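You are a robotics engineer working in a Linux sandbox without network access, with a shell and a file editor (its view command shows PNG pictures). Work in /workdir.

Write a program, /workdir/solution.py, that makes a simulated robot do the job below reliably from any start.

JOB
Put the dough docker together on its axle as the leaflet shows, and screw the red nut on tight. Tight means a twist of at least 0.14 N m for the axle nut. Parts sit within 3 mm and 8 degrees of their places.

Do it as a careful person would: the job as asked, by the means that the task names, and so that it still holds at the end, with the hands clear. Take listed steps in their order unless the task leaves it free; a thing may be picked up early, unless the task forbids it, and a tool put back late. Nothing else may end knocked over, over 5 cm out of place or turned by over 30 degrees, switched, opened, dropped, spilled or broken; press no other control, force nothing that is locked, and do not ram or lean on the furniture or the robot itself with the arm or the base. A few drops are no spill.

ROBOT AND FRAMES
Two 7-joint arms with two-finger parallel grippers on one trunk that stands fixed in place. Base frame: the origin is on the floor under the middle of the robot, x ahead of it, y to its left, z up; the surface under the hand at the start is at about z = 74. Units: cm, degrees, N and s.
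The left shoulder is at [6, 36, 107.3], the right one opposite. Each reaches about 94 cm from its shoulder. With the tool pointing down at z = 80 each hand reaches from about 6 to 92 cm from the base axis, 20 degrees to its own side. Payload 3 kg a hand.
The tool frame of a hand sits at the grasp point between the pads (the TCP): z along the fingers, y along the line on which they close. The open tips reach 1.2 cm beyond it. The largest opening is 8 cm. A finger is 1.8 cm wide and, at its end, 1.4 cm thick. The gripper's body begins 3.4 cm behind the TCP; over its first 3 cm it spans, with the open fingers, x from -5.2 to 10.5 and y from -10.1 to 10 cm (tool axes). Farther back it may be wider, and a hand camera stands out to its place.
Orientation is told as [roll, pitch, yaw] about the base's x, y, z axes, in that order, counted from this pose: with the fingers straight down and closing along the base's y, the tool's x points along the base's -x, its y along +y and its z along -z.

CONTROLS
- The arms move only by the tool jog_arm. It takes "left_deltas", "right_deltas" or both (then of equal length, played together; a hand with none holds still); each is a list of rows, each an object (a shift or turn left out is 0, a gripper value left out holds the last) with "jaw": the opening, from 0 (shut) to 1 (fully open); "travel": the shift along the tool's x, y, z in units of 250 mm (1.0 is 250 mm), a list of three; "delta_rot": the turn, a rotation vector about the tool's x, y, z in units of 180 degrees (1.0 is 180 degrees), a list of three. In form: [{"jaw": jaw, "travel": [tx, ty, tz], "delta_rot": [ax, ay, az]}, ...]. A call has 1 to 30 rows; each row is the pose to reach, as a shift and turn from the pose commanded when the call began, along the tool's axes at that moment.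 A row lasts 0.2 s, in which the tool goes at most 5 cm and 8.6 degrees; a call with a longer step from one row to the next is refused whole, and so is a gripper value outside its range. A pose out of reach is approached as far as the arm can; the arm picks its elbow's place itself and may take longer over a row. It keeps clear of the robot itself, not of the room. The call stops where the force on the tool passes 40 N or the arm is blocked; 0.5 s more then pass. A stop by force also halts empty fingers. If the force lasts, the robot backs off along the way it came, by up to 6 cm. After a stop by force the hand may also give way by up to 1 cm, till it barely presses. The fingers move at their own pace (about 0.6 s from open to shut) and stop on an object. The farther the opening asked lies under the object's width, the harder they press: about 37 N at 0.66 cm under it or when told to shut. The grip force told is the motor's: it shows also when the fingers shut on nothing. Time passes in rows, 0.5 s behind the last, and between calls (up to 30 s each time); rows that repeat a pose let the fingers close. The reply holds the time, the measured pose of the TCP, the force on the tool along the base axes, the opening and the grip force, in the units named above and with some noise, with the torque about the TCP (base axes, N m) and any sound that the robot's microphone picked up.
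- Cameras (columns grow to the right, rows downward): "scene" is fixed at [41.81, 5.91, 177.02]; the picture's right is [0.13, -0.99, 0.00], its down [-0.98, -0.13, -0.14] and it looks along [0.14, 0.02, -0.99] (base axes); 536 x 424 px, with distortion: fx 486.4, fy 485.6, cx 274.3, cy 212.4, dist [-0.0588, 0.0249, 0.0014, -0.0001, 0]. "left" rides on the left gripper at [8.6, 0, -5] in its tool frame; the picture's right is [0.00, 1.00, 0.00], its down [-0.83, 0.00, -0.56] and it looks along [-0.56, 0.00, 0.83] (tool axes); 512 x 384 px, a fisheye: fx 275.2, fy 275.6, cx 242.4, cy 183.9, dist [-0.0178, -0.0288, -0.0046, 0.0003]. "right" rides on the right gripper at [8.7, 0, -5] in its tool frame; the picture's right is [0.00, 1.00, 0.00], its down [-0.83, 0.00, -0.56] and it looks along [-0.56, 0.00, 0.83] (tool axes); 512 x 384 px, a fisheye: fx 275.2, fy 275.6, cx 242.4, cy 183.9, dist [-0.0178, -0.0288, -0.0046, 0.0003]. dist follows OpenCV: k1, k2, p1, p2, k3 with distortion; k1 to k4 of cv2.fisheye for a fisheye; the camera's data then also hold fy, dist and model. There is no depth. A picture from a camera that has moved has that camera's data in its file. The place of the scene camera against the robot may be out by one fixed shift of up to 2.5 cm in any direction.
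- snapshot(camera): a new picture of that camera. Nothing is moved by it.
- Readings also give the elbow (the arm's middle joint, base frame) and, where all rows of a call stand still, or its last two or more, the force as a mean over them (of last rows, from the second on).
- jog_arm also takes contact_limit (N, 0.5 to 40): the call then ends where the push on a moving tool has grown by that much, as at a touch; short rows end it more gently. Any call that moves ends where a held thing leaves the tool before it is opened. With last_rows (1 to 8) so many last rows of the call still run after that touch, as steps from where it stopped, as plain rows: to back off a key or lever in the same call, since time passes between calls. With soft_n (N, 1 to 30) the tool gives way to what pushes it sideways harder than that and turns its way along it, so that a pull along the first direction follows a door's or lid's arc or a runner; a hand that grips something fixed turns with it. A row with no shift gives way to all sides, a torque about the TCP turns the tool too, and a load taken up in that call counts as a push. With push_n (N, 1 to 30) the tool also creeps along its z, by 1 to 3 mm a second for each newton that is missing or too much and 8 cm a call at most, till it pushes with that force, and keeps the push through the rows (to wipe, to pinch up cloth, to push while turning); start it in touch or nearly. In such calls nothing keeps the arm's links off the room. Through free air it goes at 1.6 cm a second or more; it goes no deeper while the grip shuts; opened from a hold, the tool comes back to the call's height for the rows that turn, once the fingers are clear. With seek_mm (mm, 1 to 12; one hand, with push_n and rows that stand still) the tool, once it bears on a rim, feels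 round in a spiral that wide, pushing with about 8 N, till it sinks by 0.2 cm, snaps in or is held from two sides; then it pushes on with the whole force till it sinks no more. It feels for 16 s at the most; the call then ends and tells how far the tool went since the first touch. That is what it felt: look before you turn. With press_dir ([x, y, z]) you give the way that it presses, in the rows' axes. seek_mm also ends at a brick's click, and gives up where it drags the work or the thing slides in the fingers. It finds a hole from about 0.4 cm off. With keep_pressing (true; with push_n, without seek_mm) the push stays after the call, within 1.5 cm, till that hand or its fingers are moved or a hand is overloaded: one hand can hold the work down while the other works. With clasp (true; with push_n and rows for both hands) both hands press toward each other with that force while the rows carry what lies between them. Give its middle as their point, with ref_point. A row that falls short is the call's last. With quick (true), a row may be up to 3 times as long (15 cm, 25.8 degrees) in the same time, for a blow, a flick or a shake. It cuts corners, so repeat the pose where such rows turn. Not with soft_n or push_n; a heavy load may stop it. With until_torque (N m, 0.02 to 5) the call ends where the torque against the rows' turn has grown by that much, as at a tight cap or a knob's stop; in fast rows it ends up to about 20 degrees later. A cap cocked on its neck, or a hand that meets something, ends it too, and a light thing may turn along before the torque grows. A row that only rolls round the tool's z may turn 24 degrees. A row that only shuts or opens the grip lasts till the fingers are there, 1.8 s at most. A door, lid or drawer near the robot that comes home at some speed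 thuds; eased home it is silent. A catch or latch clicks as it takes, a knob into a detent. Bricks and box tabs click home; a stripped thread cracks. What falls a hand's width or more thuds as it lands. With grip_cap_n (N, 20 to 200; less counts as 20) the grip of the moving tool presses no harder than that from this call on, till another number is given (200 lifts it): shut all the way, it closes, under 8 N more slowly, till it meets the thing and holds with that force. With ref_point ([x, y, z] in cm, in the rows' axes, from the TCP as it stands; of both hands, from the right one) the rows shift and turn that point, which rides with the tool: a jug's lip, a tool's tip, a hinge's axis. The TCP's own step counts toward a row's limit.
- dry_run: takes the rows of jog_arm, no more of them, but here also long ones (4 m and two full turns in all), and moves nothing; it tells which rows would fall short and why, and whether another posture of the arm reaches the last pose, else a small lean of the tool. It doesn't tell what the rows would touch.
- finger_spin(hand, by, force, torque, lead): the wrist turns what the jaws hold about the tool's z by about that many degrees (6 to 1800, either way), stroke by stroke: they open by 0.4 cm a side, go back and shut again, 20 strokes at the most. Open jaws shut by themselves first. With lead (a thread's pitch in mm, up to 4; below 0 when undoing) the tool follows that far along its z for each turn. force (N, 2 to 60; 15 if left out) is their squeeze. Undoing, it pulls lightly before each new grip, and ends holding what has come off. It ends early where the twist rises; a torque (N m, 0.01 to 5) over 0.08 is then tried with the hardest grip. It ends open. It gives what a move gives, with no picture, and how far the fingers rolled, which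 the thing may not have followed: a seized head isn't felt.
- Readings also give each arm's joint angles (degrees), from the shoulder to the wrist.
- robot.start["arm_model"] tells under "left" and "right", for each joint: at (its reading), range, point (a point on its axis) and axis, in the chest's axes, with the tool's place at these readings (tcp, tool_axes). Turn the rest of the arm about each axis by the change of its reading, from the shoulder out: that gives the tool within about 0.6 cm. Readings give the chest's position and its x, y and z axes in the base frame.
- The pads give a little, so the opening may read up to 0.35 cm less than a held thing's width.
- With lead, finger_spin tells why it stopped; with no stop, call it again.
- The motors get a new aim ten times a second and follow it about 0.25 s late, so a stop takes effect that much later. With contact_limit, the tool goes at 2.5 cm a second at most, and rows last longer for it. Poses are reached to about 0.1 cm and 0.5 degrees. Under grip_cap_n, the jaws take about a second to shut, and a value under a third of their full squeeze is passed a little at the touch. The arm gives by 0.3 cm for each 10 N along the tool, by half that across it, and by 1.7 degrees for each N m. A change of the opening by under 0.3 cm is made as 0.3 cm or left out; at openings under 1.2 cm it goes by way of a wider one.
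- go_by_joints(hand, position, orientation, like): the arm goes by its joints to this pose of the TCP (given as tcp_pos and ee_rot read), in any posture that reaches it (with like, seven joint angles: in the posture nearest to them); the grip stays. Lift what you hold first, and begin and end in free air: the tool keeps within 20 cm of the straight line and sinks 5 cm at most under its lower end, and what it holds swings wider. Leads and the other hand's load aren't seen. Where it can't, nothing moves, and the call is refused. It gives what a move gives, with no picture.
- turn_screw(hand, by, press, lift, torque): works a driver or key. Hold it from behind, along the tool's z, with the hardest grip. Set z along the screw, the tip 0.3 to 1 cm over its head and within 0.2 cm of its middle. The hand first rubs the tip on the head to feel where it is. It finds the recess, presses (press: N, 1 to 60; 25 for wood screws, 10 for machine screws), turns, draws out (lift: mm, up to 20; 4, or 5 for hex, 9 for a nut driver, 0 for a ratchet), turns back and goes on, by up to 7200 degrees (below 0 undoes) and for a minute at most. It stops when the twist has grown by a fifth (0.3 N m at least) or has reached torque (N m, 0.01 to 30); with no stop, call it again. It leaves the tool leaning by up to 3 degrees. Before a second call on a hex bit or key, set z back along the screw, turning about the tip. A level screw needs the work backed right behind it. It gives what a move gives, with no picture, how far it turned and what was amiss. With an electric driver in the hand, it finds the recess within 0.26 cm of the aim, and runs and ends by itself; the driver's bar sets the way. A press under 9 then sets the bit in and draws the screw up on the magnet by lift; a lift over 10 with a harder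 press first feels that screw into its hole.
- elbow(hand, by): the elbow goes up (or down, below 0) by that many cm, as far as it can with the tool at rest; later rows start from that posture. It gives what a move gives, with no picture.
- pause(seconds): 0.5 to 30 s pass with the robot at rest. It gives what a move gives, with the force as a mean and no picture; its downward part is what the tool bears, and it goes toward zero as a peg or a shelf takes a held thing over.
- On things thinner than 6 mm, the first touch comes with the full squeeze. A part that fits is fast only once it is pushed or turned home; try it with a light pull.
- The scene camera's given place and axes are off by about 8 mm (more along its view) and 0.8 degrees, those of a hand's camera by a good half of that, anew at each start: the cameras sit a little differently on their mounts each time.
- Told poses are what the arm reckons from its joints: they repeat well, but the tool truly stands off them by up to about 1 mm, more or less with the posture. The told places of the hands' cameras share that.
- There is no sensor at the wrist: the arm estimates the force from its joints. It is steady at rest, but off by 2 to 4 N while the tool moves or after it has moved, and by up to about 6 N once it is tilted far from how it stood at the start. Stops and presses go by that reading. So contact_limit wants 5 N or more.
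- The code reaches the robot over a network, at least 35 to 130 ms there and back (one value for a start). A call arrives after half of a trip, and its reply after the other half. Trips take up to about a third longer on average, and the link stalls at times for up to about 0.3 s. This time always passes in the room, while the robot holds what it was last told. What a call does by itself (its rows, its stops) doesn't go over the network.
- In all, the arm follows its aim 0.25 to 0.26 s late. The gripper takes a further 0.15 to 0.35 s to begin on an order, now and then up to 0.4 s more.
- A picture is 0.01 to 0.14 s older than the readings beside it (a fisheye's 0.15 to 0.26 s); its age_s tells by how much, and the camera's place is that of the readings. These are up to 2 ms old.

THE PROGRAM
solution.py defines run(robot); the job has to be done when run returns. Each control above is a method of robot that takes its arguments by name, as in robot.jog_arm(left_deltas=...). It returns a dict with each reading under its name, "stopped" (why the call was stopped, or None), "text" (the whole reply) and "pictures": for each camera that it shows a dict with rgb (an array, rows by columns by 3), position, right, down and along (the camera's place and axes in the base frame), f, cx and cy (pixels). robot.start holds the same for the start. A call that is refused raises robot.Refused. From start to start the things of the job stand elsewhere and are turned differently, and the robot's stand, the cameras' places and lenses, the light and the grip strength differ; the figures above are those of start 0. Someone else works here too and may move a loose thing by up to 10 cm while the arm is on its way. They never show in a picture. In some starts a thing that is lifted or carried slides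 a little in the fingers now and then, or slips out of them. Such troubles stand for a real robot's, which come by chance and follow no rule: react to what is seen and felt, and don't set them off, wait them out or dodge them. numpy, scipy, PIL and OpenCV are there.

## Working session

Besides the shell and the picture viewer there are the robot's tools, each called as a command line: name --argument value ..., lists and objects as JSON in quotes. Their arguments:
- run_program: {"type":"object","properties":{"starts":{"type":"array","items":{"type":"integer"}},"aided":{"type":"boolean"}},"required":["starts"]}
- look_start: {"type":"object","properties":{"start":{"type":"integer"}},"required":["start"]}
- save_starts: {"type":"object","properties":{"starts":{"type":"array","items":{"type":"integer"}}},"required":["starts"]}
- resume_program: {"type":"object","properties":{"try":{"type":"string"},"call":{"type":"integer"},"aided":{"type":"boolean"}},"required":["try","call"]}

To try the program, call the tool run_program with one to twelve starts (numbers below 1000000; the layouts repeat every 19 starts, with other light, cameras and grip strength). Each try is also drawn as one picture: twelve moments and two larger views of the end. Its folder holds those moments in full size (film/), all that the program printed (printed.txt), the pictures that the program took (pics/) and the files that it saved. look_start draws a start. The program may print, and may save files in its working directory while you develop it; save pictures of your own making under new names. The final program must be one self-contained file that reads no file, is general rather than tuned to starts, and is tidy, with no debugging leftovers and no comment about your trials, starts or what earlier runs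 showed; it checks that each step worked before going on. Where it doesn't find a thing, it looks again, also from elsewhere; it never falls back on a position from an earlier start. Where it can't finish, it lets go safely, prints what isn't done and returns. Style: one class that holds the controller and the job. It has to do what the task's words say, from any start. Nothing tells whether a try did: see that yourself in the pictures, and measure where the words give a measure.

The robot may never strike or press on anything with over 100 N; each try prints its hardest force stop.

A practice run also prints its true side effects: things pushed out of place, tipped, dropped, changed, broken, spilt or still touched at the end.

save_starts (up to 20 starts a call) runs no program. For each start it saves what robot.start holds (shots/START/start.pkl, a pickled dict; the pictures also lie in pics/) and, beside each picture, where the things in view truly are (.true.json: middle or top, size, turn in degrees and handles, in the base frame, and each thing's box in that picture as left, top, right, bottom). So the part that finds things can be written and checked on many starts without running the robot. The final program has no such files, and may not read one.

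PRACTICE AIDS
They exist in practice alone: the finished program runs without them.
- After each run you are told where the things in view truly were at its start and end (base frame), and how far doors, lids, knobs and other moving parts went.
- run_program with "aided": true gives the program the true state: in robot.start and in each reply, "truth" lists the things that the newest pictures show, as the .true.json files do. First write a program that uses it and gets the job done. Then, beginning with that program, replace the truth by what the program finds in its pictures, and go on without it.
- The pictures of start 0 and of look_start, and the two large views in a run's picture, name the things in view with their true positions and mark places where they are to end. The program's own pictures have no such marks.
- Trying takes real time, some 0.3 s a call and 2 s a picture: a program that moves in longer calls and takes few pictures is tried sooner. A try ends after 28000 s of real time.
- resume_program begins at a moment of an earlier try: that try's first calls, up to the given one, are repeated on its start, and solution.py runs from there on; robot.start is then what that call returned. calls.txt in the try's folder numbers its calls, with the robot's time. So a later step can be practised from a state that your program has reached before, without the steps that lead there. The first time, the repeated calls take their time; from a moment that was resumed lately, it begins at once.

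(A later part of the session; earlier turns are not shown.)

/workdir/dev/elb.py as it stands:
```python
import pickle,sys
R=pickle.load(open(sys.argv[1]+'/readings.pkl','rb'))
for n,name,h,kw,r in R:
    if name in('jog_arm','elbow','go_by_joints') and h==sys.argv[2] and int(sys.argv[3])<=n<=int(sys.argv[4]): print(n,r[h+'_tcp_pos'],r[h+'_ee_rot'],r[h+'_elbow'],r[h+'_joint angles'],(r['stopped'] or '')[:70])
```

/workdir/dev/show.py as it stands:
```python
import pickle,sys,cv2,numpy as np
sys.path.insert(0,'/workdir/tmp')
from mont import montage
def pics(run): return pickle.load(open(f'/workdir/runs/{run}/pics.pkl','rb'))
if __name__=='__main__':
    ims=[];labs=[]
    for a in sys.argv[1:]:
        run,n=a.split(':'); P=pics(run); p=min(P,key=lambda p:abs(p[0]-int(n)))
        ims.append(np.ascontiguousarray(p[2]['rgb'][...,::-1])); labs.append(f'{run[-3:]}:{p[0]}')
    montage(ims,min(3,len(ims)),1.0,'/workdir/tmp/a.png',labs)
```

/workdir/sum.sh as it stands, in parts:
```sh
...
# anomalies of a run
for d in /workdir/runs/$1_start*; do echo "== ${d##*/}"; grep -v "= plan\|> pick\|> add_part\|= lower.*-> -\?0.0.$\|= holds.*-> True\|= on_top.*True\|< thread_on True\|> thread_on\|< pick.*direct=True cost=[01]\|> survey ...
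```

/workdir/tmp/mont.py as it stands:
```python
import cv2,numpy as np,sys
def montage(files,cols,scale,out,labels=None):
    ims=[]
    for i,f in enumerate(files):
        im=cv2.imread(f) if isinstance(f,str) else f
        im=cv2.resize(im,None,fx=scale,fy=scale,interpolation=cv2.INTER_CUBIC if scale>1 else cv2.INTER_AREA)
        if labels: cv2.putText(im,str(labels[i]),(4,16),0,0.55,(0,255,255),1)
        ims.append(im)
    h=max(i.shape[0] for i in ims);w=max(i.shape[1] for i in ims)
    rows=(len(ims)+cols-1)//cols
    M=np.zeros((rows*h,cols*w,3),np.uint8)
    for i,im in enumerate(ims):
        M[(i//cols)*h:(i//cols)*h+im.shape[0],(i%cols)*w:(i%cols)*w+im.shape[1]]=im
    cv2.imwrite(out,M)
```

run_program --starts '[96,99,100,102,106,107,108,109,111,113]' --aided true

```text
start 96: the program ran to its end; ended at 877 s after 579 calls; force stops 0; side effects: none; picture: runs/021_start96/film.png
truly, at the start (base frame, cm): end disc middle [43.6, -0.9, 74.4], turned -177.0 degrees; pin wheel middle [60.7, 32.3, 74.6], turned -173.0 degrees; wheel spacer middle [71.6, -17.0, 74.5], turned 122.0 degrees; pin wheel middle [65.8, 9.7, 74.6], turned 141.0 degrees; wheel spacer middle [68.9, -2.0, 74.5], turned 13.0 degrees; pin wheel middle [46.6, 14.2, 74.6], turned 87.0 degrees; wheel spacer middle [76.4, -9.2, 74.5], turned 68.0 degrees; pin wheel middle [50.7, -8.6, 74.6], turned -10.0 degrees; wheel spacer middle [57.1, -25.3, 74.5], turned -80.0 degrees; pin wheel middle [75.9, 7.1, 74.6], turned 2.0 degrees; end disc middle [63.8, 20.2, 74.4], turned 74.0 degrees; axle nut middle [54.5, 9.6, 74.9], turned -41.0 degrees; docker frame middle [63.3, -6.3, 82.8], turned -90.0 degrees; stone spring middle [55.3, -36.5, 74.8], turned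 -90.0 degrees; crank washer middle [62.3, -36.5, 74.2], turned -90.0 degrees; bed stone middle [55.3, -43.5, 74.8], turned -90.0 degrees
truly, at the end (base frame, cm): end disc middle [63.3, 1.0, 77.0], turned 133.0 degrees; pin wheel middle [63.3, 1.0, 78.0], turned -169.0 degrees; pin wheel middle [63.3, 1.0, 86.7], turned 105.0 degrees; pin wheel middle [63.3, 1.0, 84.5], turned 133.0 degrees; pin wheel middle [63.3, 1.0, 80.2], turned -45.0 degrees; pin wheel middle [63.3, 1.0, 82.3], turned 13.0 degrees; end disc middle [63.3, 1.0, 87.7], turned 103.0 degrees; axle nut middle [63.3, 1.0, 89.1], turned -1.0 degrees; stone spring middle [55.3, -36.5, 74.8], turned -90.0 degrees; stone casing middle [63.8, -43.5, 76.6], turned -90.0 degrees; bed stone middle [55.3, -43.5, 74.8], turned -90.0 degrees; crank washer middle [62.3, -36.5, 74.2], turned -90.0 degrees; crank nut middle [70.3, -36.0, 74.9], turned -90.0 degrees; cork pad middle [55.3, -51.5, 74.4], turned -90.0 degrees; docker frame middle [63.3, -6.3, 82.8], turned -90.0 degrees; runner stone middle [63.3, -52.2, 75.0], turned -90.0 degrees

start 99: the program ran to its end; ended at 882 s after 585 calls; force stops 0; side effects: none; picture: runs/021_start99/film.png
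truly, at the start (base frame, cm): end disc middle [53.6, 2.0, 74.4], turned -28.0 degrees; pin wheel middle [51.7, -5.4, 74.6], turned 164.0 degrees; wheel spacer middle [73.8, -12.3, 74.5], turned -132.0 degrees; pin wheel middle [73.9, 3.0, 74.6], turned 45.0 degrees; wheel spacer middle [55.0, -29.8, 74.5], turned -91.0 degrees; pin wheel middle [60.7, 11.2, 74.6], turned -47.0 degrees; wheel spacer middle [41.6, -14.9, 74.5], turned 164.0 degrees; pin wheel middle [47.0, 7.6, 74.6], turned -9.0 degrees; wheel spacer middle [80.1, 5.7, 74.5], turned 171.0 degrees; pin wheel middle [80.5, 25.2, 74.6], turned -159.0 degrees; end disc middle [58.2, 22.1, 74.4], turned 134.0 degrees; axle nut middle [48.0, -29.0, 74.9], turned -49.0 degrees; docker frame middle [63.3, -6.3, 82.8], turned -90.0 degrees; stone spring middle [55.3, -36.5, 74.8], turned -90.0 degrees; crank washer middle [62.3, -36.5, 74.2], turned -90.0 degrees; crank nut middle [70.3, -36.0, 74.9], turned -90.0 degrees
truly, at the end (base frame, cm): end disc middle [63.3, 1.1, 77.0], turned 22.0 degrees; pin wheel middle [63.3, 1.1, 86.7], turned 134.0 degrees; pin wheel middle [63.3, 1.1, 84.5], turned 75.0 degrees; pin wheel middle [63.3, 1.1, 78.0], turned -16.0 degrees; wheel spacer middle [63.3, 1.0, 83.4], turned 123.0 degrees; pin wheel middle [63.3, 1.1, 82.3], turned 44.0 degrees; wheel spacer middle [63.3, 1.1, 85.6], turned -171.0 degrees; pin wheel middle [63.3, 1.1, 80.2], turned -136.0 degrees; end disc middle [63.3, 1.0, 87.7], turned 157.0 degrees; axle nut middle [63.3, 1.1, 89.1], turned -62.0 degrees; stone spring middle [55.3, -36.5, 74.8], turned -90.0 degrees; stone casing middle [63.8, -43.5, 76.6], turned -90.0 degrees; bed stone middle [55.3, -43.5, 74.8], turned -90.0 degrees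; crank washer middle [62.3, -36.5, 74.2], turned -90.0 degrees; crank nut middle [70.3, -36.0, 74.9], turned -90.0 degrees; cork pad middle [55.3, -51.5, 74.4], turned -90.0 degrees

start 100: the program ran to its end; ended at 1193 s after 784 calls; force stops 0; side effects: none; picture: runs/021_start100/film.png
truly, at the start (base frame, cm): end disc middle [64.7, 10.7, 74.4], turned -119.0 degrees; pin wheel middle [56.1, 12.3, 74.6], turned 84.0 degrees; wheel spacer middle [74.2, -29.2, 74.5], turned -83.0 degrees; pin wheel middle [69.8, 29.8, 74.6], turned 168.0 degrees; wheel spacer middle [64.8, -17.6, 74.5], turned 48.0 degrees; pin wheel middle [85.9, -1.0, 74.6], turned 65.0 degrees; wheel spacer middle [53.1, -12.3, 74.5], turned 4.0 degrees; pin wheel middle [85.2, 21.9, 74.6], turned 122.0 degrees; wheel spacer middle [66.8, -12.9, 74.5], turned 123.0 degrees; pin wheel middle [85.6, -9.4, 74.6], turned 77.0 degrees; end disc middle [61.9, -5.2, 74.4], turned -143.0 degrees; axle nut middle [73.0, 12.5, 74.9], turned 122.0 degrees; docker frame middle [73.3, -6.4, 82.8], turned -90.0 degrees
truly, at the end (base frame, cm): end disc middle [73.3, 1.0, 77.0], turned -172.0 degrees; pin wheel middle [73.3, 1.1, 84.5], turned 76.0 degrees; pin wheel middle [73.3, 1.0, 78.0], turned -169.0 degrees; pin wheel middle [73.3, 1.0, 82.3], turned -75.0 degrees; pin wheel middle [73.3, 1.0, 86.7], turned -165.0 degrees; pin wheel middle [73.3, 1.0, 80.2], turned -103.0 degrees; end disc middle [73.3, 1.0, 87.7], turned -179.0 degrees; axle nut middle [73.3, 1.0, 89.1], turned 156.0 degrees; stone spring middle [65.3, -36.5, 74.8], turned -90.0 degrees; bed stone middle [65.3, -43.5, 74.8], turned -90.0 degrees; stone casing middle [73.8, -43.5,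 76.6], turned -90.0 degrees; crank washer middle [72.3, -36.5, 74.2], turned -90.0 degrees; cork pad middle [65.3, -51.5, 74.4], turned -90.0 degrees

start 102: the program ran to its end; ended at 985 s after 647 calls; force stops 1, the hardest at 40 N; side effects: none; picture: runs/021_start102/film.png
truly, at the start (base frame, cm): end disc middle [49.8, 6.3, 74.4], turned -19.0 degrees; pin wheel middle [62.4, -17.3, 74.6], turned -101.0 degrees; wheel spacer middle [78.3, 9.7, 74.5], turned 144.0 degrees; pin wheel middle [91.3, 24.4, 74.6], turned -13.0 degrees; wheel spacer middle [50.3, -3.0, 74.5], turned -58.0 degrees; pin wheel middle [68.1, 24.2, 74.6], turned -147.0 degrees; wheel spacer middle [72.7, 8.0, 74.5], turned -162.0 degrees; pin wheel middle [69.3, 14.5, 74.6], turned -154.0 degrees; wheel spacer middle [76.0, -12.0, 74.5], turned 86.0 degrees; pin wheel middle [76.5, 0.2, 74.6], turned -138.0 degrees; end disc middle [51.6, 16.7, 74.4], turned -163.0 degrees; axle nut middle [74.2, -17.9, 74.9], turned -88.0 degrees; docker frame middle [63.3, -1.3, 82.8], turned -90.0 degrees; stone spring middle [55.3, -31.5, 74.8], turned -90.0 degrees; crank washer middle [62.3, -31.5, 74.2], turned -90.0 degrees; stone casing middle [63.8, -38.5, 76.6], turned -90.0 degrees
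truly, at the end (base frame, cm): end disc middle [63.3, 6.0, 87.7], turned -68.0 degrees; pin wheel middle [63.2, 6.0, 80.2], turned -165.0 degrees; wheel spacer middle [63.2, 6.0, 85.6], turned 144.0 degrees; pin wheel middle [63.2, 6.0, 86.7], turned -45.0 degrees; pin wheel middle [63.3, 6.0, 78.0], turned -134.0 degrees; wheel spacer middle [63.2, 6.0, 83.4], turned -35.0 degrees; pin wheel middle [63.3, 6.0, 82.3], turned -167.0 degrees; pin wheel middle [63.3, 6.0, 84.5], turned 15.0 degrees; end disc middle [63.3, 6.0, 77.0], turned -133.0 degrees; axle nut middle [63.3, 6.0, 89.1], turned -104.0 degrees; stone casing middle [63.8, -38.5, 76.6], turned -90.0 degrees; stone spring middle [55.3, -31.5, 74.8], turned -90.0 degrees; bed stone middle [55.3, -38.5, 74.8], turned -90.0 degrees; crank washer middle [62.3, -31.5, 74.2], turned -90.0 degrees; cork pad middle [55.3, -46.5, 74.4], turned -90.0 degrees; runner stone middle [63.3, -47.2, 75.0], turned -90.0 degrees

start 106: the program ran to its end; ended at 1001 s after 663 calls; force stops 0; side effects: none; picture: runs/021_start106/film.png
truly, at the start (base frame, cm): end disc middle [78.5, -25.7, 74.4], turned 105.0 degrees; pin wheel middle [76.1, 34.6, 74.6], turned 89.0 degrees; wheel spacer middle [52.2, -2.6, 74.5], turned 132.0 degrees; pin wheel middle [51.5, 4.4, 74.6], turned 51.0 degrees; wheel spacer middle [76.6, -12.1, 74.5], turned 42.0 degrees; pin wheel middle [57.7, -14.6, 74.6], turned 82.0 degrees; wheel spacer middle [77.5, -0.7, 74.5], turned -88.0 degrees; pin wheel middle [65.8, 28.7, 74.6], turned -82.0 degrees; wheel spacer middle [61.0, 11.9, 74.5], turned 92.0 degrees; pin wheel middle [73.2, 21.0, 74.6], turned 162.0 degrees; end disc middle [80.4, 6.8,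 74.4], turned -162.0 degrees; axle nut middle [60.8, -0.5, 74.9], turned 96.0 degrees; stone spring middle [60.3, -31.5, 74.8], turned -90.0 degrees; bed stone middle [60.3, -38.5, 74.8], turned -90.0 degrees; stone casing middle [68.8, -38.5, 76.6], turned -90.0 degrees; crank washer middle [67.3, -31.5, 74.2], turned -90.0 degrees
truly, at the end (base frame, cm): end disc middle [68.3, 5.9, 77.0], turned 62.0 degrees; pin wheel middle [68.3, 5.9, 80.2], turned 107.0 degrees; pin wheel middle [68.3, 5.9, 82.3], turned 104.0 degrees; pin wheel middle [68.3, 5.9, 78.0], turned 48.0 degrees; pin wheel middle [68.3, 5.9, 84.5], turned -75.0 degrees; pin wheel middle [68.3, 5.9, 86.7], turned -165.0 degrees; end disc middle [68.3, 6.0, 87.7], turned 47.0 degrees; axle nut middle [68.3, 6.0, 89.1], turned 129.0 degrees; stone spring middle [60.3, -31.5, 74.8], turned -90.0 degrees; bed stone middle [60.3, -38.5, 74.8], turned -90.0 degrees; stone casing middle [68.8, -38.5, 76.6], turned -90.0 degrees; cork pad middle [60.3, -46.5, 74.4], turned -90.0 degrees; crank washer middle [67.3, -31.5, 74.2], turned -90.0 degrees; runner stone middle [68.3, -47.2, 75.0], turned -90.0 degrees; crank nut middle [75.3, -31.0, 74.9], turned -90.0 degrees

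start 107: the program ran to its end; ended at 986 s after 649 calls; force stops 0; side effects: none; picture: runs/021_start107/film.png
truly, at the start (base frame, cm): end disc middle [59.3, 35.9, 74.4], turned -1.0 degrees; pin wheel middle [45.5, 19.5, 74.6], turned -144.0 degrees; wheel spacer middle [44.4, 2.4, 74.5], turned -124.0 degrees; pin wheel middle [77.4, 16.0, 74.6], turned -153.0 degrees; wheel spacer middle [67.4, -16.1, 74.5], turned 48.0 degrees; pin wheel middle [55.6, -5.5, 74.6], turned -73.0 degrees; wheel spacer middle [68.2, -9.9, 74.5], turned -57.0 degrees; pin wheel middle [70.1, 28.8, 74.6], turned -6.0 degrees; wheel spacer middle [73.1, -5.4, 74.5], turned -95.0 degrees; pin wheel middle [59.4, 23.0, 74.6], turned -139.0 degrees; end disc middle [71.1, -0.3, 74.4], turned 2.0 degrees; axle nut middle [69.4, 15.8, 74.9], turned -35.0 degrees; docker frame middle [63.3, 3.6, 82.8], turned -90.0 degrees; stone spring middle [55.3, -26.5, 74.8], turned -90.0 degrees
truly, at the end (base frame, cm): end disc middle [63.3, 10.9, 77.0], turned -2.0 degrees; pin wheel middle [63.3, 11.0, 82.3], turned -103.0 degrees; pin wheel middle [63.3, 11.0, 84.5], turned -135.0 degrees; wheel spacer middle [63.3, 11.0, 85.6], turned 97.0 degrees; pin wheel middle [63.3, 11.0, 86.7], turned -75.0 degrees; pin wheel middle [63.3, 11.0, 78.0], turned 10.0 degrees; wheel spacer middle [63.4, 11.0, 83.4], turned 145.0 degrees; pin wheel middle [63.4, 10.9, 80.2], turned -105.0 degrees; end disc middle [63.3, 11.0, 87.7], turned 162.0 degrees; axle nut middle [63.3, 11.0, 89.1], turned 147.0 degrees; stone casing middle [63.8, -33.5, 76.6], turned -90.0 degrees; bed stone middle [55.3, -33.5, 74.8], turned -90.0 degrees; stone spring middle [55.3, -26.5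, 74.8], turned -90.0 degrees; cork pad middle [55.3, -41.5, 74.4], turned -90.0 degrees; runner stone middle [63.3, -42.2, 75.0], turned -90.0 degrees; crank washer middle [62.3, -26.5, 74.2], turned -90.0 degrees

start 108: the program ran to its end; ended at 903 s after 735 calls; force stops 0; side effects: none; picture: runs/021_start108/film.png
truly, at the start (base frame, cm): end disc middle [57.2, -5.1, 74.4], turned -72.0 degrees; pin wheel middle [49.0, -20.4, 74.6], turned 21.0 degrees; wheel spacer middle [73.7, -12.1, 74.5], turned 47.0 degrees; pin wheel middle [64.6, 22.1, 74.6], turned -112.0 degrees; wheel spacer middle [55.7, -16.8, 74.5], turned -155.0 degrees; pin wheel middle [47.1, 7.8, 74.6], turned 177.0 degrees; wheel spacer middle [57.5, -11.8, 74.5], turned 15.0 degrees; pin wheel middle [72.7, 37.1, 74.6], turned 38.0 degrees; wheel spacer middle [76.0, 12.0, 74.5], turned -138.0 degrees; pin wheel middle [51.0, -0.7, 74.6], turned -86.0 degrees; end disc middle [71.3, -5.7, 74.4], turned 36.0 degrees; axle nut middle [69.8, -19.8, 74.9], turned -80.0 degrees; docker frame middle [63.3, -1.4, 82.8], turned -90.0 degrees; stone spring middle [55.3, -31.5, 74.8], turned -90.0 degrees; crank washer middle [62.3, -31.5, 74.2], turned -90.0 degrees; bed stone middle [55.3, -38.5, 74.8], turned -90.0 degrees
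truly, at the end (base frame, cm): end disc middle [57.2, -5.1, 74.4], turned -72.0 degrees; pin wheel middle [63.3, 6.0, 86.7], turned 15.0 degrees; pin wheel middle [63.3, 6.0, 82.3], turned -76.0 degrees; pin wheel middle [63.3, 6.0, 80.2], turned -134.0 degrees; wheel spacer middle [63.3, 6.0, 85.6], turned 36.0 degrees; pin wheel middle [63.3, 6.0, 78.0], turned 43.0 degrees; pin wheel middle [63.2, 6.0, 84.5], turned -105.0 degrees; axle nut middle [69.8, -19.8, 74.9], turned -80.0 degrees; stone casing middle [63.8, -38.5, 76.6], turned -90.0 degrees; stone spring middle [55.3, -31.5, 74.8], turned -90.0 degrees; bed stone middle [55.3, -38.5, 74.8], turned -90.0 degrees; crank washer middle [62.3, -31.5, 74.2], turned -90.0 degrees; cork pad middle [55.3, -46.5, 74.4], turned -90.0 degrees; runner stone middle [63.3, -47.2, 75.0], turned -90.0 degrees; crank nut middle [70.3, -31.0, 74.9], turned -90.0 degrees; crank grip middle [77.8, -32.5, 75.9], turned -90.0 degrees
Stopped: the disc could not be put on the axle. Not done: disc, nut.

start 109: the program ran to its end; ended at 1040 s after 669 calls; force stops 0; side effects: none; picture: runs/021_start109/film.png
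truly, at the start (base frame, cm): end disc middle [53.4, -11.1, 74.4], turned 125.0 degrees; pin wheel middle [59.7, 4.5, 74.6], turned -133.0 degrees; wheel spacer middle [69.5, -13.9, 74.5], turned 69.0 degrees; pin wheel middle [50.0, 20.0, 74.6], turned -21.0 degrees; wheel spacer middle [64.9, -23.7, 74.5], turned 11.0 degrees; pin wheel middle [80.4, -17.0, 74.6], turned -28.0 degrees; wheel spacer middle [77.7, -8.3, 74.5], turned 134.0 degrees; pin wheel middle [49.1, 7.5, 74.6], turned -130.0 degrees; wheel spacer middle [67.3, -18.7, 74.5], turned 110.0 degrees; pin wheel middle [83.9, -6.8, 74.6], turned 164.0 degrees; end disc middle [83.2, 30.5, 74.4], turned 140.0 degrees; axle nut middle [76.2, 10.5, 74.9], turned 3.0 degrees; stone spring middle [60.3, -31.5, 74.8], turned -90.0 degrees; docker frame middle [68.3, -1.3, 82.8], turned -90.0 degrees; stone casing middle [68.8, -38.5, 76.6], turned -90.0 degrees; crank washer middle [67.3, -31.5, 74.2], turned -90.0 degrees
truly, at the end (base frame, cm): end disc middle [68.3, 5.9, 77.0], turned 81.0 degrees; pin wheel middle [68.3, 6.0, 84.5], turned -104.0 degrees; pin wheel middle [68.3, 5.9, 82.3], turned 11.0 degrees; pin wheel middle [68.3, 5.9, 78.0], turned -51.0 degrees; pin wheel middle [68.3, 6.0, 80.2], turned 170.0 degrees; pin wheel middle [68.3, 6.0, 86.7], turned 104.0 degrees; end disc middle [68.3, 6.0, 87.7], turned 150.0 degrees; axle nut middle [68.3, 6.0, 89.1], turned 12.0 degrees; stone spring middle [60.3, -31.5, 74.8], turned -90.0 degrees; bed stone middle [60.3, -38.5, 74.8], turned -90.0 degrees; stone casing middle [68.8, -38.5, 76.6], turned -90.0 degrees; cork pad middle [60.3, -46.5, 74.4], turned -90.0 degrees; crank washer middle [67.3, -31.5, 74.2], turned -90.0 degrees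; runner stone middle [68.3, -47.2, 75.0], turned -90.0 degrees; crank nut middle [75.3, -31.0, 74.9], turned -90.0 degrees

start 111: the program ran to its end; ended at 1010 s after 661 calls; force stops 0; side effects: none; picture: runs/021_start111/film.png
truly, at the start (base frame, cm): end disc middle [71.1, 15.9, 74.4], turned -110.0 degrees; pin wheel middle [45.9, 7.9, 74.6], turned 166.0 degrees; wheel spacer middle [73.4, -4.9, 74.5], turned -16.0 degrees; pin wheel middle [61.7, 9.4, 74.6], turned -40.0 degrees; wheel spacer middle [59.6, -29.2, 74.5], turned -19.0 degrees; pin wheel middle [57.9, 28.8, 74.6], turned -175.0 degrees; wheel spacer middle [42.6, -9.5, 74.5], turned -120.0 degrees; pin wheel middle [70.5, -16.2, 74.6], turned 58.0 degrees; wheel spacer middle [62.6, -21.3, 74.5], turned -98.0 degrees; pin wheel middle [74.5, 25.9, 74.6], turned 133.0 degrees; end disc middle [70.2, 35.0, 74.4], turned 161.0 degrees; axle nut middle [53.6, -3.6, 74.9], turned 139.0 degrees; docker frame middle [63.3, -6.4, 82.8], turned -90.0 degrees; crank nut middle [70.3, -36.0, 74.9], turned -90.0 degrees; dough docker leaflet middle [90.4, -3.3, 87.3], turned -88.0 degrees; crank washer middle [62.3, -36.5, 74.2], turned -90.0 degrees
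truly, at the end (base frame, cm): end disc middle [63.3, 1.0, 87.7], turned -79.0 degrees; pin wheel middle [63.3, 0.9, 78.0], turned 105.0 degrees; pin wheel middle [63.3, 0.9, 86.7], turned -164.0 degrees; wheel spacer middle [63.3, 0.9, 85.6], turned 72.0 degrees; pin wheel middle [63.3, 0.9, 80.2], turned -165.0 degrees; pin wheel middle [63.3, 0.9, 84.5], turned 166.0 degrees; pin wheel middle [63.3, 0.9, 82.3], turned 165.0 degrees; end disc middle [63.3, 0.9, 77.0], turned 172.0 degrees; axle nut middle [63.3, 1.0, 89.1], turned 155.0 degrees; stone spring middle [55.3, -36.5, 74.8], turned -90.0 degrees; stone casing middle [63.8, -43.5, 76.6], turned -90.0 degrees; bed stone middle [55.3, -43.5, 74.8], turned -90.0 degrees; crank washer middle [62.3, -36.5, 74.2], turned -90.0 degrees; crank nut middle [70.3, -36.0, 74.9], turned -90.0 degrees; cork pad middle [55.3, -51.5, 74.4], turned -90.0 degrees; docker frame middle [63.3, -6.4, 82.8], turned -90.0 degrees

start 113: the program ran to its end; ended at 926 s after 598 calls; force stops 0; side effects: none; picture: runs/021_start113/film.png
truly, at the start (base frame, cm): end disc middle [54.4, 0.1, 74.4], turned 132.0 degrees; pin wheel middle [56.5, -21.2, 74.6], turned -96.0 degrees; wheel spacer middle [71.4, -13.7, 74.5], turned 50.0 degrees; pin wheel middle [46.3, 6.0, 74.6], turned 177.0 degrees; wheel spacer middle [70.5, -5.1, 74.5], turned 156.0 degrees; pin wheel middle [69.5, 19.0, 74.6], turned -169.0 degrees; wheel spacer middle [47.2, -10.2, 74.5], turned -66.0 degrees; pin wheel middle [56.5, 24.3, 74.6], turned 160.0 degrees; wheel spacer middle [49.7, -26.8, 74.5], turned 45.0 degrees; pin wheel middle [77.1, 8.2, 74.6], turned 141.0 degrees; end disc middle [77.8, 23.5, 74.4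], turned 151.0 degrees; axle nut middle [52.3, -12.8, 74.9], turned 21.0 degrees; docker frame middle [63.3, -6.3, 82.8], turned -90.0 degrees; stone spring middle [55.3, -36.5, 74.8], turned -90.0 degrees; crank washer middle [62.3, -36.5, 74.2], turned -90.0 degrees; bed stone middle [55.3, -43.5, 74.8], turned -90.0 degrees
truly, at the end (base frame, cm): end disc middle [63.3, 1.0, 87.7], turned 148.0 degrees; pin wheel middle [63.3, 1.0, 86.7], turned -137.0 degrees; pin wheel middle [63.3, 1.0, 78.0], turned -137.0 degrees; pin wheel middle [63.3, 1.0, 82.3], turned -136.0 degrees; pin wheel middle [63.3, 1.0, 84.5], turned -165.0 degrees; pin wheel middle [63.3, 1.0, 80.2], turned 167.0 degrees; end disc middle [63.3, 1.0, 77.0], turned 171.0 degrees; axle nut middle [63.3, 1.0, 89.1], turned -18.0 degrees; stone spring middle [55.3, -36.5, 74.8], turned -90.0 degrees; stone casing middle [63.8, -43.5, 76.6], turned -90.0 degrees; bed stone middle [55.3, -43.5, 74.8], turned -90.0 degrees; crank washer middle [62.3, -36.5, 74.2], turned -90.0 degrees; crank nut middle [70.3, -36.0, 74.9], turned -90.0 degrees; cork pad middle [55.3, -51.5, 74.4], turned -90.0 degrees; runner stone middle [63.3, -52.2, 75.0], turned -90.0 degrees; docker frame middle [63.3, -6.4, 82.8], turned -90.0 degrees
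```

```bash
cd /workdir && python dev/sum.py 021; grep -n "add_part disc" runs/021_start108/log.txt; awk '/add_part disc/{c++} c==2' runs/021_start108/log.txt | cut -c1-170 | head -30
```

```text
96 calls 579 t 877 cpu 36.61 wall-elbow 13.3 F 13 top 0.95 spin 720 720 679! 2! | 0@160 right pos [63.28 1.08 86.60] w 4.78 {'heard': 'thud'}; sd; 10@519 seek 0.79; 11@550 seek 0.32  
99 calls 585 t 882 cpu 31.41 wall-elbow 13.1 F 9 top 0.96 spin 720 720 720 2! | 0@163 left pos [63.33 1.05 86.61] w 4.74 {'heard': 'thud'}; 5@338 seek 3.48; sd; 11@563 seek 0.18  
100 calls 784 t 1193 cpu 54.65 wall-elbow 13.0 F 8 top 0.96 spin 720 720 671! 2! | 0@165 right pos [73.14 0.99 86.68] w 4.77 {'heard': 'thud'}; 2@227 SLIP z=86.14; 3@277 SLIP z=93.59; 3@280 left pos [73.32 0.97 93.54] w 6.21 {'heard': 'thud'}; sd; 3@311 SLIP z=93.49; sd; sd; 5@421 touch 0.59; 5@433 left pos [52.97 35.03 111.98] w 6.23 {'heard': 'thud'}; 6@482 miss; sd; 9@604 search; 11@755 seek 0.17  
102 calls 647 t 985 cpu 46.50 wall-elbow 8.9 F 10 top 0.93 spin 720 720 674! 2! | 0@165 left pos [63.16 5.94 86.66] w 4.78 {'heard': 'thud'}; sd; 9@455 miss; 9@466 miss; 9@477 miss; 9@486 left row 1 (left hand): the force on the tool passed its limit at 40 N (the readings are from after the stop) pos [90.89 24.83 75.95] w 4.02 {}; 9@488 miss; 9@499 miss; 9@510 miss; sd; 9@526 left row 6 (left hand): the arm was blocked (forearm on something outside) pos [68.77 15.60 86.70] w 4.83 {'the left forearm leant on something, up to; 9@528 left pos [68.75 15.56 86.73] w 6.21 {'heard': 'thud'}; 11@617 seek 0.04  
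106 calls 663 t 1001 cpu 50.10 wall-elbow 18.2 F 7 top 0.95 spin 720 720 675! 2! | sd; 0@181 right pos [68.37 5.99 86.63] w 4.79 {'heard': 'thud'}; sd; sd; 10@540 SLIP z=93.89; sd; 11@606 miss; 11@634 seek 0.49  
107 calls 649 t 986 cpu 44.00 wall-elbow 23.9 F 14 top 0.93 spin 720 720 676! 2! | 0@151 left pos [63.30 10.96 86.64] w 4.70 {'heard': 'thud'}; 3@230 miss; 10@478 touch 3.17; 10@480 miss; 10@504 touch 3.18; 10@506 miss; sd; sd; 11@621 seek 0.48  
108 calls 735 t 903 cpu 63.47 wall-elbow 18.2 F 6 top 0.93 spin  | 0@158 right pos [63.22 6.00 86.56] w 4.75 {'heard': 'thud'}; sd; 10@495 search; 10@513 search; 10@538 search; 10@563 search; 10@581 search; 10@606 search; 10@622 search; 10@646 search; 10@664 search; 10@681 search; 10@704 search; 10@723 touch 1.88 (+1) Stopped: the disc could not be put on the axle. Not done: disc, nut.
109 calls 669 t 1040 cpu 46.11 wall-elbow 18.3 F 9 top 0.95 spin 720 720 676! 2! | 1@186 seek 4.66; 5@311 seek 1.15; sd; sd; sd; 9@485 SLIP z=88.27; 9@500 search; sd; 10@615 seek 0.82; 11@640 seek 0.12  
111 calls 661 t 1010 cpu 40.15 wall-elbow 13.4 F 4 top 0.96 spin 720 720 679! 2! | 0@168 left pos [63.45 0.96 86.58] w 4.76 {'heard': 'thud'}; 2@243 seek 3.60; 7@408 SLIP z=94.01; sd; 7@437 SLIP z=88.04; sd; 9@532 search; 11@632 seek 0.02  
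113 calls 598 t 926 cpu 35.26 wall-elbow 14.1 F 12 top 0.95 spin 720 720 679! 2! | 0@159 left pos [63.50 1.07 86.50] w 4.79 {'heard': 'thud'}; sd; 11@569 seek 0.26  
4: 132   154.6 > add_part disc
188: 474   558.8 > add_part disc
 474   558.8 > add_part disc
 474   558.8   = plan disc -> <disc [57.16 -5.12 74.  ] left [ 56.44  -5.25  75.74  10.   -30.  ] direct=False cost=5.9>
 474   558.8   > approach disc
 474   558.8     = plan disc -> <disc [57.16 -5.12 74.  ] left [ 56.44  -5.25  75.74  10.   -30.  ] direct=False cost=5.9>
 495   588.0     = plan disc -> None
 495   588.0   = plan disc -> None
 495   588.0   > search disc 1
 504   597.2   > approach disc
 504   597.2     = plan disc -> <disc [57.27 -5.11 74.  ] left [  56.39   -5.26   75.75 -170.     35.  ] direct=False cost=6.8>
 513   610.7     = plan disc -> None
 513   610.7   = plan disc -> None
 513   610.7   > search disc 2
 521   622.3   > approach disc
 521   622.3     = plan disc -> <disc [57.29 -5.08 74.  ] right [ 56.28  -4.9   75.72 -10.   -25.  ] direct=False cost=7.6>
 538   644.1     = plan disc -> None
 538   644.1   = plan disc -> None
 538   644.1   > search disc 3
 546   652.7   > approach disc
 546   652.7     = plan disc -> <disc [57.3  -5.15 74.  ] left [ 56.57  -5.15  75.74   0.   -30.  ] direct=False cost=8.2>
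 563   676.6     = plan disc -> None
 563   676.6   = plan disc -> None
 563   676.6   > search disc 4
 572   685.6   > approach disc
 572   685.6     = plan disc -> <disc [57.29 -5.11 74.  ] left [  56.42   -5.26   75.75 -170.     35.  ] direct=False cost=8.8>
 581   699.0     = plan disc -> None
 581   699.0   = plan disc -> None
 581   699.0   > search disc 5
 589   710.4   > approach disc
 589   710.4     = plan disc -> <disc [57.28 -5.09 74.  ] right [ 56.02  -4.63  75.75 160.    35.  ] direct=False cost=8.9>
 606   734.1     = plan disc -> None
```

```bash
cd /workdir && awk '$1>=440 && $1<=530' runs/021_start102/log.txt | grep -v "holds\|> approach\|= plan" | sed 's/  */ /g; s/the force on the tool changed by as much as was asked/touch/' | cut -c1-230; python dev/elb.py runs/021_start102 left 506 528 | cut -c1-150; echo; awk '$1>=465 && $1<=535' runs/021_start107/log.txt | grep  "> pick\|lower" | sed 's/  */ /g' | cut -c1-170; python dev/show.py 021_start108:484 021_start108:512 021_start108:535 021_start102:452 021_start102:474 021_start107:476
```

```text
 450 556.8 < approach <wheel [91.28 24.32 74. ] left [ 90.59 25.1 75.74 -48.41 -30. ] direct=False cost=8.1>
 450 556.8 > pick <wheel [91.28 24.32 74. ] left [ 90.59 25.1 75.74 -48.41 -30. ] direct=False cost=8.1>
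 452 561.4 = lower left 75.74 -> 0.00
 455 565.4 < pick False
 461 570.1 < approach <wheel [91.27 24.33 74. ] left [ 90.59 25.11 75.74 -49.31 -30. ] direct=False cost=10.3>
 461 570.1 > pick <wheel [91.27 24.33 74. ] left [ 90.59 25.11 75.74 -49.31 -30. ] direct=False cost=10.3>
 463 574.6 = lower left 75.74 -> 0.00
 466 578.6 < pick False
 472 583.5 < approach <wheel [91.32 24.31 74. ] left [ 90.65 25.11 75.74 -49.87 -30. ] direct=False cost=12.5>
 472 583.5 > pick <wheel [91.32 24.31 74. ] left [ 90.65 25.11 75.74 -49.87 -30. ] direct=False cost=12.5>
 474 588.1 = lower left 75.74 -> 0.00
 477 592.5 < pick False
 483 597.5 < approach <wheel [91.37 24.28 74. ] left [ 90.82 24.74 75.75 -40.24 -35. ] direct=False cost=16.7>
 483 597.5 > pick <wheel [91.37 24.28 74. ] left [ 90.82 24.74 75.75 -40.24 -35. ] direct=False cost=16.7>
 485 602.0 = lower left 75.75 -> 0.00
 486 603.0 ! jog_arm left row 1 (left hand): the force on the tool passed its limit at 40 N (the readings are from after the stop) pos [90.89 24.83 75.95] w 4.02 {}
 488 604.9 < pick False
 494 609.7 < approach <wheel [91.95 24.64 74. ] left [ 91.06 25.41 75.75 -40.65 -35. ] direct=False cost=20.1>
 494 609.7 > pick <wheel [91.95 24.64 74. ] left [ 91.06 25.41 75.75 -40.65 -35. ] direct=False cost=20.1>
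 496 614.2 = lower left 75.75 -> 0.00
 499 618.2 < pick False
 505 623.0 < approach <wheel [91.95 24.6 74. ] left [ 91.05 25.36 75.75 -40.42 -35. ] direct=False cost=22.1>
 505 623.0 > pick <wheel [91.95 24.6 74. ] left [ 91.05 25.36 75.75 -40.42 -35. ] direct=False cost=22.1>
 507 627.8 = lower left 75.75 -> 0.00
 510 631.5 < pick False
 517 637.1 < approach <wheel [91.91 24.56 74. ] left [ 91.37 25.03 75.75 -41.16 -35. ] direct=False cost=23.9>
 517 637.1 > pick <wheel [91.91 24.56 74. ] left [ 91.37 25.03 75.75 -41.16 -35. ] direct=False cost=23.9>
 519 641.7 = lower left 75.75 -> 0.00
 521 644.8 < pick True
 521 644.8 > set_down <wheel [91.91 24.56 74. ] left [ 91.37 25.03 75.75 -41.16 -35. ] direct=False cost=23.9>
 526 653.1 ! jog_arm left row 6 (left hand): the arm was blocked (forearm on something outside) pos [68.77 15.60 86.70] w 4.83 {'the left forearm leant on something, up to 25 N': ''}
 528 656.2 ! jog_arm left pos [68.75 15.56 86.73] w 6.21 {'heard': 'thud'}
506 [90.96, 25.35, 81.69] [-0.2, -35.0, -40.1] [38.4, 36.09, 111.11] [-4.5, 69.2, 17.5, 58.1, 14.3, 27.6, -53.5] 
507 [91.0, 25.28, 75.68] [-0.2, -35.0, -40.2] [38.61, 35.31, 105.59] [-3.3, 79.0, 17.8, 48.7, 13.6, 27.3, -54.9] 
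508 [91.0, 25.29, 75.68] [-0.2, -35.0, -40.2] [38.61, 35.31, 105.59] [-3.3, 79.0, 17.8, 48.7, 13.6, 27.3, -54.9] 
509 [91.0, 25.29, 75.68] [-0.2, -35.0, -40.2] [38.61, 35.31, 105.59] [-3.3, 79.0, 17.8, 48.7, 13.6, 27.3, -54.9] 
510 [90.98, 25.33, 83.55] [-0.2, -34.9, -40.1] [38.19, 36.31, 112.5] [-4.9, 66.9, 17.6, 59.7, 13.8, 28.3, -52.6] 
513 [91.0, 25.34, 83.69] [-0.2, -35.0, -40.2] [38.19, 36.31, 112.5] [-5.0, 66.8, 17.7, 59.7, 13.9, 28.3, -52.7] 
514 [91.0, 25.36, 83.88] [-0.2, -35.0, -40.2] [38.21, 36.3, 112.69] [-5.0, 66.5, 17.7, 59.8, 13.9, 28.4, -52.6] 
515 [91.09, 25.34, 83.84] [0.0, -35.5, -41.3] [38.22, 36.37, 112.39] [-5.4, 67.0, 18.5, 59.3, 13.9, 28.6, -54.1] 
518 [91.4, 25.03, 82.01] [0.1, -35.6, -41.4] [38.49, 36.02, 110.51] [-4.6, 70.5, 18.4, 55.5, 13.5, 28.8, -54.2] 
519 [91.33, 25.0, 75.72] [0.0, -35.5, -41.3] [38.51, 35.2, 104.72] [-3.2, 80.7, 18.7, 45.8, 12.9, 28.6, -55.6] 
520 [91.33, 25.05, 75.58] [-0.2, -35.1, -41.2] [38.49, 35.11, 104.51] [-3.0, 81.0, 18.4, 45.1, 12.7, 29.4, -55.2] 
521 [91.4, 25.06, 83.63] [-0.3, -35.1, -41.2] [38.4, 36.1, 111.6] [-4.8, 68.5, 18.2, 56.6, 13.0, 30.0, -53.0] 
522 [91.43, 25.02, 86.6] [-0.2, -35.1, -41.2] [38.01, 36.31, 113.59] [-5.1, 64.9, 18.1, 58.9, 12.9, 31.2, -51.9] 
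523 [68.78, 15.55, 86.73] [0.1, -35.2, -41.5] [30.2, 36.79, 129.19] [-12.7, 35.1, 33.7, 121.6, 25.1, -3.5, -56.3] 
524 [68.8, 15.56, 86.73] [0.2, -35.5, -41.5] [30.61, 38.62, 128.69] [-16.6, 36.4, 33.7, 122.9, -1.0, -4.8, -34.0] 
525 [68.79, 15.52, 86.75] [-0.3, -35.7, -41.1] [30.6, 38.8, 128.61] [-17.3, 36.7, 34.4, 122.8, -1.0, -4.7, -34.1] 
526 [68.77, 15.6, 86.7] [0.3, -35.0, -71.3] [31.48, 47.09, 124.4] [-37.1, 48.7, 52.8, 115.6, -13.3, 17.2, -59.3] stopped in row 6 (left hand): the arm
527 [68.76, 15.57, 86.73] [-0.1, -35.1, -71.2] [30.29, 38.28, 128.98] [-16.2, 35.6, 33.7, 113.9, 34.0, 21.2, -92.3] 
528 [68.75, 15.56, 86.73] [-0.1, -35.1, -71.2] [30.29, 38.28, 128.98] [-16.3, 35.6, 33.8, 113.9, 33.9, 21.2, -92.2] 

 476 573.8 > pick <disc [71.11 -0.31 74. ] right [ 71.11 -0.31 75.45 160. 0. ] direct=True cost=2.9>
 478 577.1 = lower right 75.45 -> 3.17
 502 614.2 > pick <disc [71.21 -0.27 74. ] left [ 71.21 -0.27 75.45 -200. 0. ] direct=True cost=2.7>
 504 617.6 = lower left 75.45 -> 3.18
 526 653.3 > pick <disc [71.12 -0.33 74. ] right [ 71.39 -0.48 75.64 150. -15. ] direct=False cost=4.1>
 528 658.4 = lower right 75.64 -> 0.00
```

View /workdir/tmp/a.png

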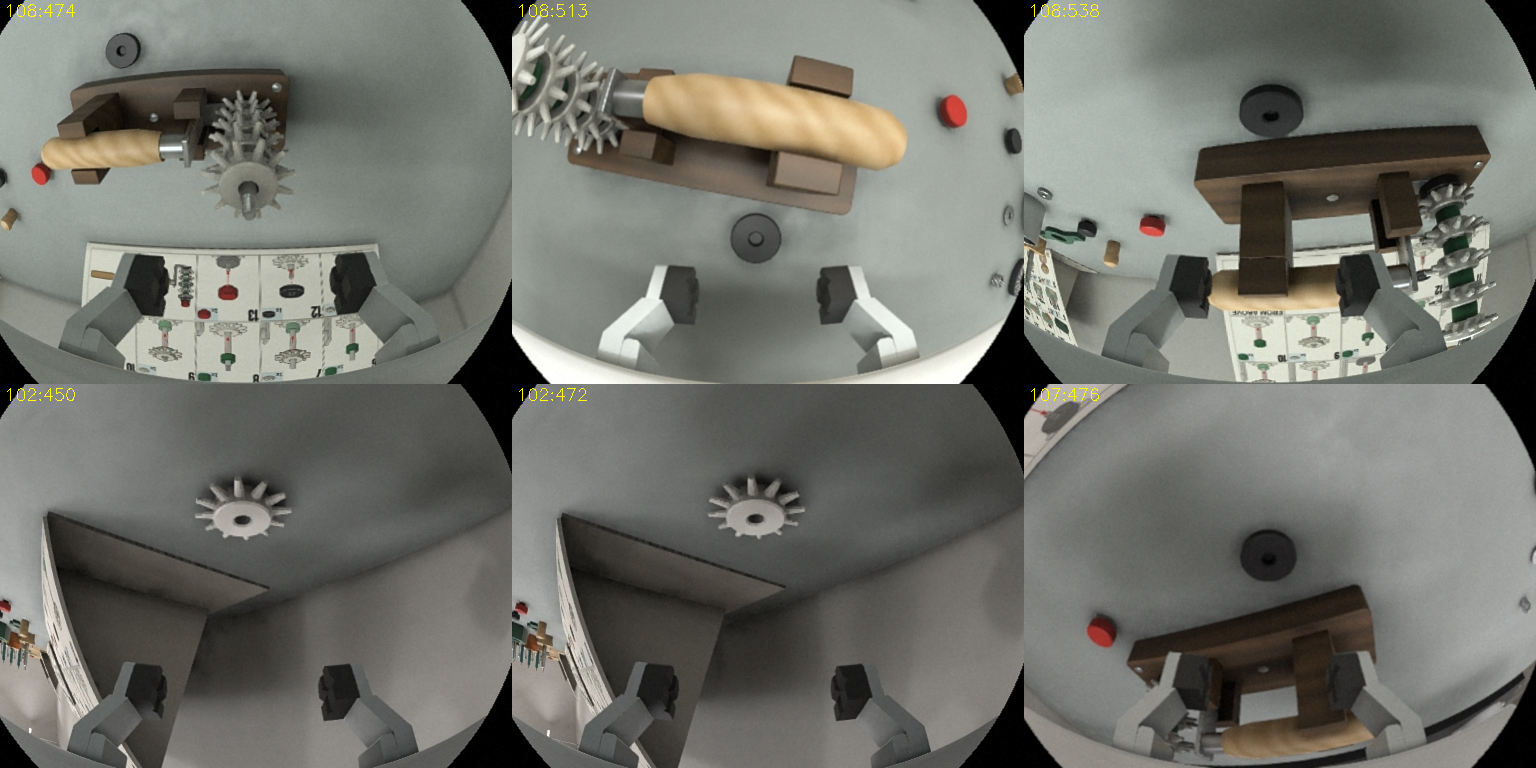

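```bash
cd /workdir && awk '$1>=405 && $1<=450' runs/021_start100/log.txt | grep -v "> approach\|= plan" | sed 's/  */ /g; s/the force on the tool changed by as much as was asked/touch/' | cut -c1-170; awk '$1>=440 && $1<=530' runs/021_start102/log.txt | grep "holds" | awk '{printf "%s ",$NF}'; echo; grep -h "set_down" -A3 runs/021*/log.txt | grep "= lower" | awk '{printf "%s ",$NF}'; echo; grep -n "survey\|add_part" runs/021_start96/log.txt | head -3
cat > dev/x2.py <<'E'
import numpy as np
from scipy.spatial.transform import Rotation
def run(robot):
    S={'r':robot.jog_arm(right_deltas=[{'jaw':.6}])}
    def go(p,step=4,**o):
        r=S['r']; A=Rotation.from_euler('xyz',r['right_ee_rot'],degrees=True).as_matrix()*[-1,1,-1]
        d=(np.array(p)-r['right_tcp_pos'])@A; w=Rotation.from_matrix(A.T@np.diag([-1,1,-1])).as_rotvec()
        n=int(max(np.ceil(np.linalg.norm(d)/step+1e-6),np.ceil(np.linalg.norm(w)/.12)))
        S['r']=robot.jog_arm(right_deltas=[{'travel':(d*(i+1)/n/25).tolist(),'delta_rot':(w*(i+1)/n/np.pi).tolist()} for i in range(n)],**o); return S['r']
    print(S['r']['right_tcp_pos'],S['r']['right_ee_rot'],S['r']['left_tcp_pos'])
    go([63.3,1,93])
    for x in (-3,-4,-5,-5.8):
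        row=[]
        for y in (-4.5,-3.5,-2.5,-1.5,0,1.5,2.5,3.5,4.5):
            p=np.array([63.3+x,1-y,92.0 if not row else 87]); go(np.r_[S['r']['right_tcp_pos'][:2],p[2]]); go(p); go(np.r_[p[:2],86.5])
            r=go(np.r_[p[:2],82],step=.5,contact_limit=6); row.append(89.4-r['right_tcp_pos'][2])
        print(x,np.round(row,1))
    go(np.r_[p[:2],93])
E
cp dev/x2.py solution.py; awk '$1>=100 && $1<=135' runs/021_start96/log.txt | cut -c1-100 | head -5; python dev/elb.py runs/021_start96 right 105 135 | cut -c1-60
```

```text
 408 526.6 < approach <wheel [85.84 -1. 74. ] right [ 84.97 -1.3 75.72 199.65 25. ] direct=False cost=8.5>
 408 526.6 > pick <wheel [85.84 -1. 74. ] right [ 84.97 -1.3 75.72 199.65 25. ] direct=False cost=8.5>
 410 531.4 = lower right 75.72 -> 0.00
 411 533.2 = holds right wheel -> True 4.65
 412 534.3 = holds right wheel -> True 4.65
 412 534.3 < pick True
 412 534.3 = holds right wheel -> True 4.65
 412 534.3 > set_down <wheel [85.84 -1. 74. ] right [ 84.97 -1.3 75.72 199.65 25. ] direct=False cost=8.5>
 421 554.9 ! jog_arm right row 10 (right hand): touch pos [61.17 5.05 76.31] w 4.65 {}
 421 554.9 = lower right 75.72 -> 0.59
 433 569.4 ! jog_arm left pos [52.97 35.03 111.98] w 6.23 {'heard': 'thud'}
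 441 579.6 < approach <wheel [60.35 4.75 74. ] left [ 60.35 4.75 75.45 -60.25 0. ] direct=True cost=0.1>
 441 579.6 > pick <wheel [60.35 4.75 74. ] left [ 60.35 4.75 75.45 -60.25 0. ] direct=True cost=0.1>
 443 583.9 = lower left 75.45 -> 0.00
 444 585.6 = holds left wheel -> True 4.71
 445 586.5 = holds left wheel -> True 4.71
 445 586.5 < pick True
4.19 6.29 6.29 4.16 6.26 6.26 4.16 6.26 6.26 4.02 6.21 6.21 4.16 6.26 6.26 4.19 6.29 6.29 4.83 4.83 4.83 
0.00 0.00 0.59 0.07 0.00 0.00 0.00 0.00 0.00 -0.05 0.00 0.00 -0.03 0.00 0.05 0.00 0.00 0.00 0.10 
1:   0     0.0 > survey
4: 136   160.6 > add_part disc
22: 165   204.3 > add_part wheel
105 [58.12, -17.04, 93.36] [0.0, 0.0, -0.3] [19.69, -31.1, 1
106 [58.12, -17.06, 94.93] [0.0, 0.0, -0.3] [18.9, -31.38, 1
107 [63.23, 0.87, 94.99] [-0.2, 0.1, 0.2] [25.89, -24.41, 13
108 [63.3, 0.96, 93.44] [0.0, 0.0, 0.2] [26.27, -24.08, 130.
111 [63.3, 0.93, 94.91] [0.0, 0.0, 0.2] [25.9, -24.42, 130.4
112 [61.45, -0.3, 94.95] [0.1, -0.1, 0.2] [24.52, -25.2, 132
113 [61.46, -0.3, 94.92] [-0.2, 0.0, 45.5] [25.31, -26.3, 13
114 [61.58, -0.29, 94.88] [-0.1, 0.0, 45.2] [24.18, -24.5, 1
115 [61.56, -0.27, 94.86] [-0.1, 0.0, 45.2] [24.18, -24.5, 1
116 [63.22, 0.84, 94.88] [-0.1, 0.0, 44.7] [25.38, -23.69, 1
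117 [63.28, 0.91, 93.51] [-0.2, -0.1, 44.7] [25.81, -23.51, 
120 [63.25, 0.86, 94.93] [-0.1, 0.0, 44.7] [25.4, -23.81, 13
121 [61.47, -0.31, 94.87] [-0.2, -0.1, 44.8] [24.1, -24.61, 
122 [61.44, -0.28, 94.92] [0.1, 0.0, 89.8] [24.92, -25.8, 13
123 [61.48, -0.26, 94.88] [0.1, -0.1, 89.9] [24.1, -24.41, 1
124 [61.52, -0.27, 94.9] [0.1, 0.0, 89.8] [24.1, -24.41, 131
125 [63.37, 0.81, 94.96] [0.2, 0.0, 89.8] [25.4, -23.62, 130
126 [63.38, 0.94, 93.49] [0.1, 0.0, 89.8] [25.82, -23.29, 12
129 [63.38, 0.91, 94.86] [0.1, 0.0, 89.8] [25.41, -23.6, 130
130 [61.49, -0.34, 94.88] [0.0, -0.1, 89.8] [24.09, -24.5, 1
131 [61.56, -0.31, 94.93] [-0.2, 0.2, -179.6] [25.7, -26.99,
132 [61.49, -0.27, 94.9] [0.1, -0.2, -179.8] [24.11, -24.31,
133 [63.41, 0.84, 94.84] [-0.1, 0.1, 179.7] [25.4, -23.59, 1
134 [63.37, 0.85, 93.48] [-0.2, 0.2, 179.7] [25.7, -23.4, 13
```

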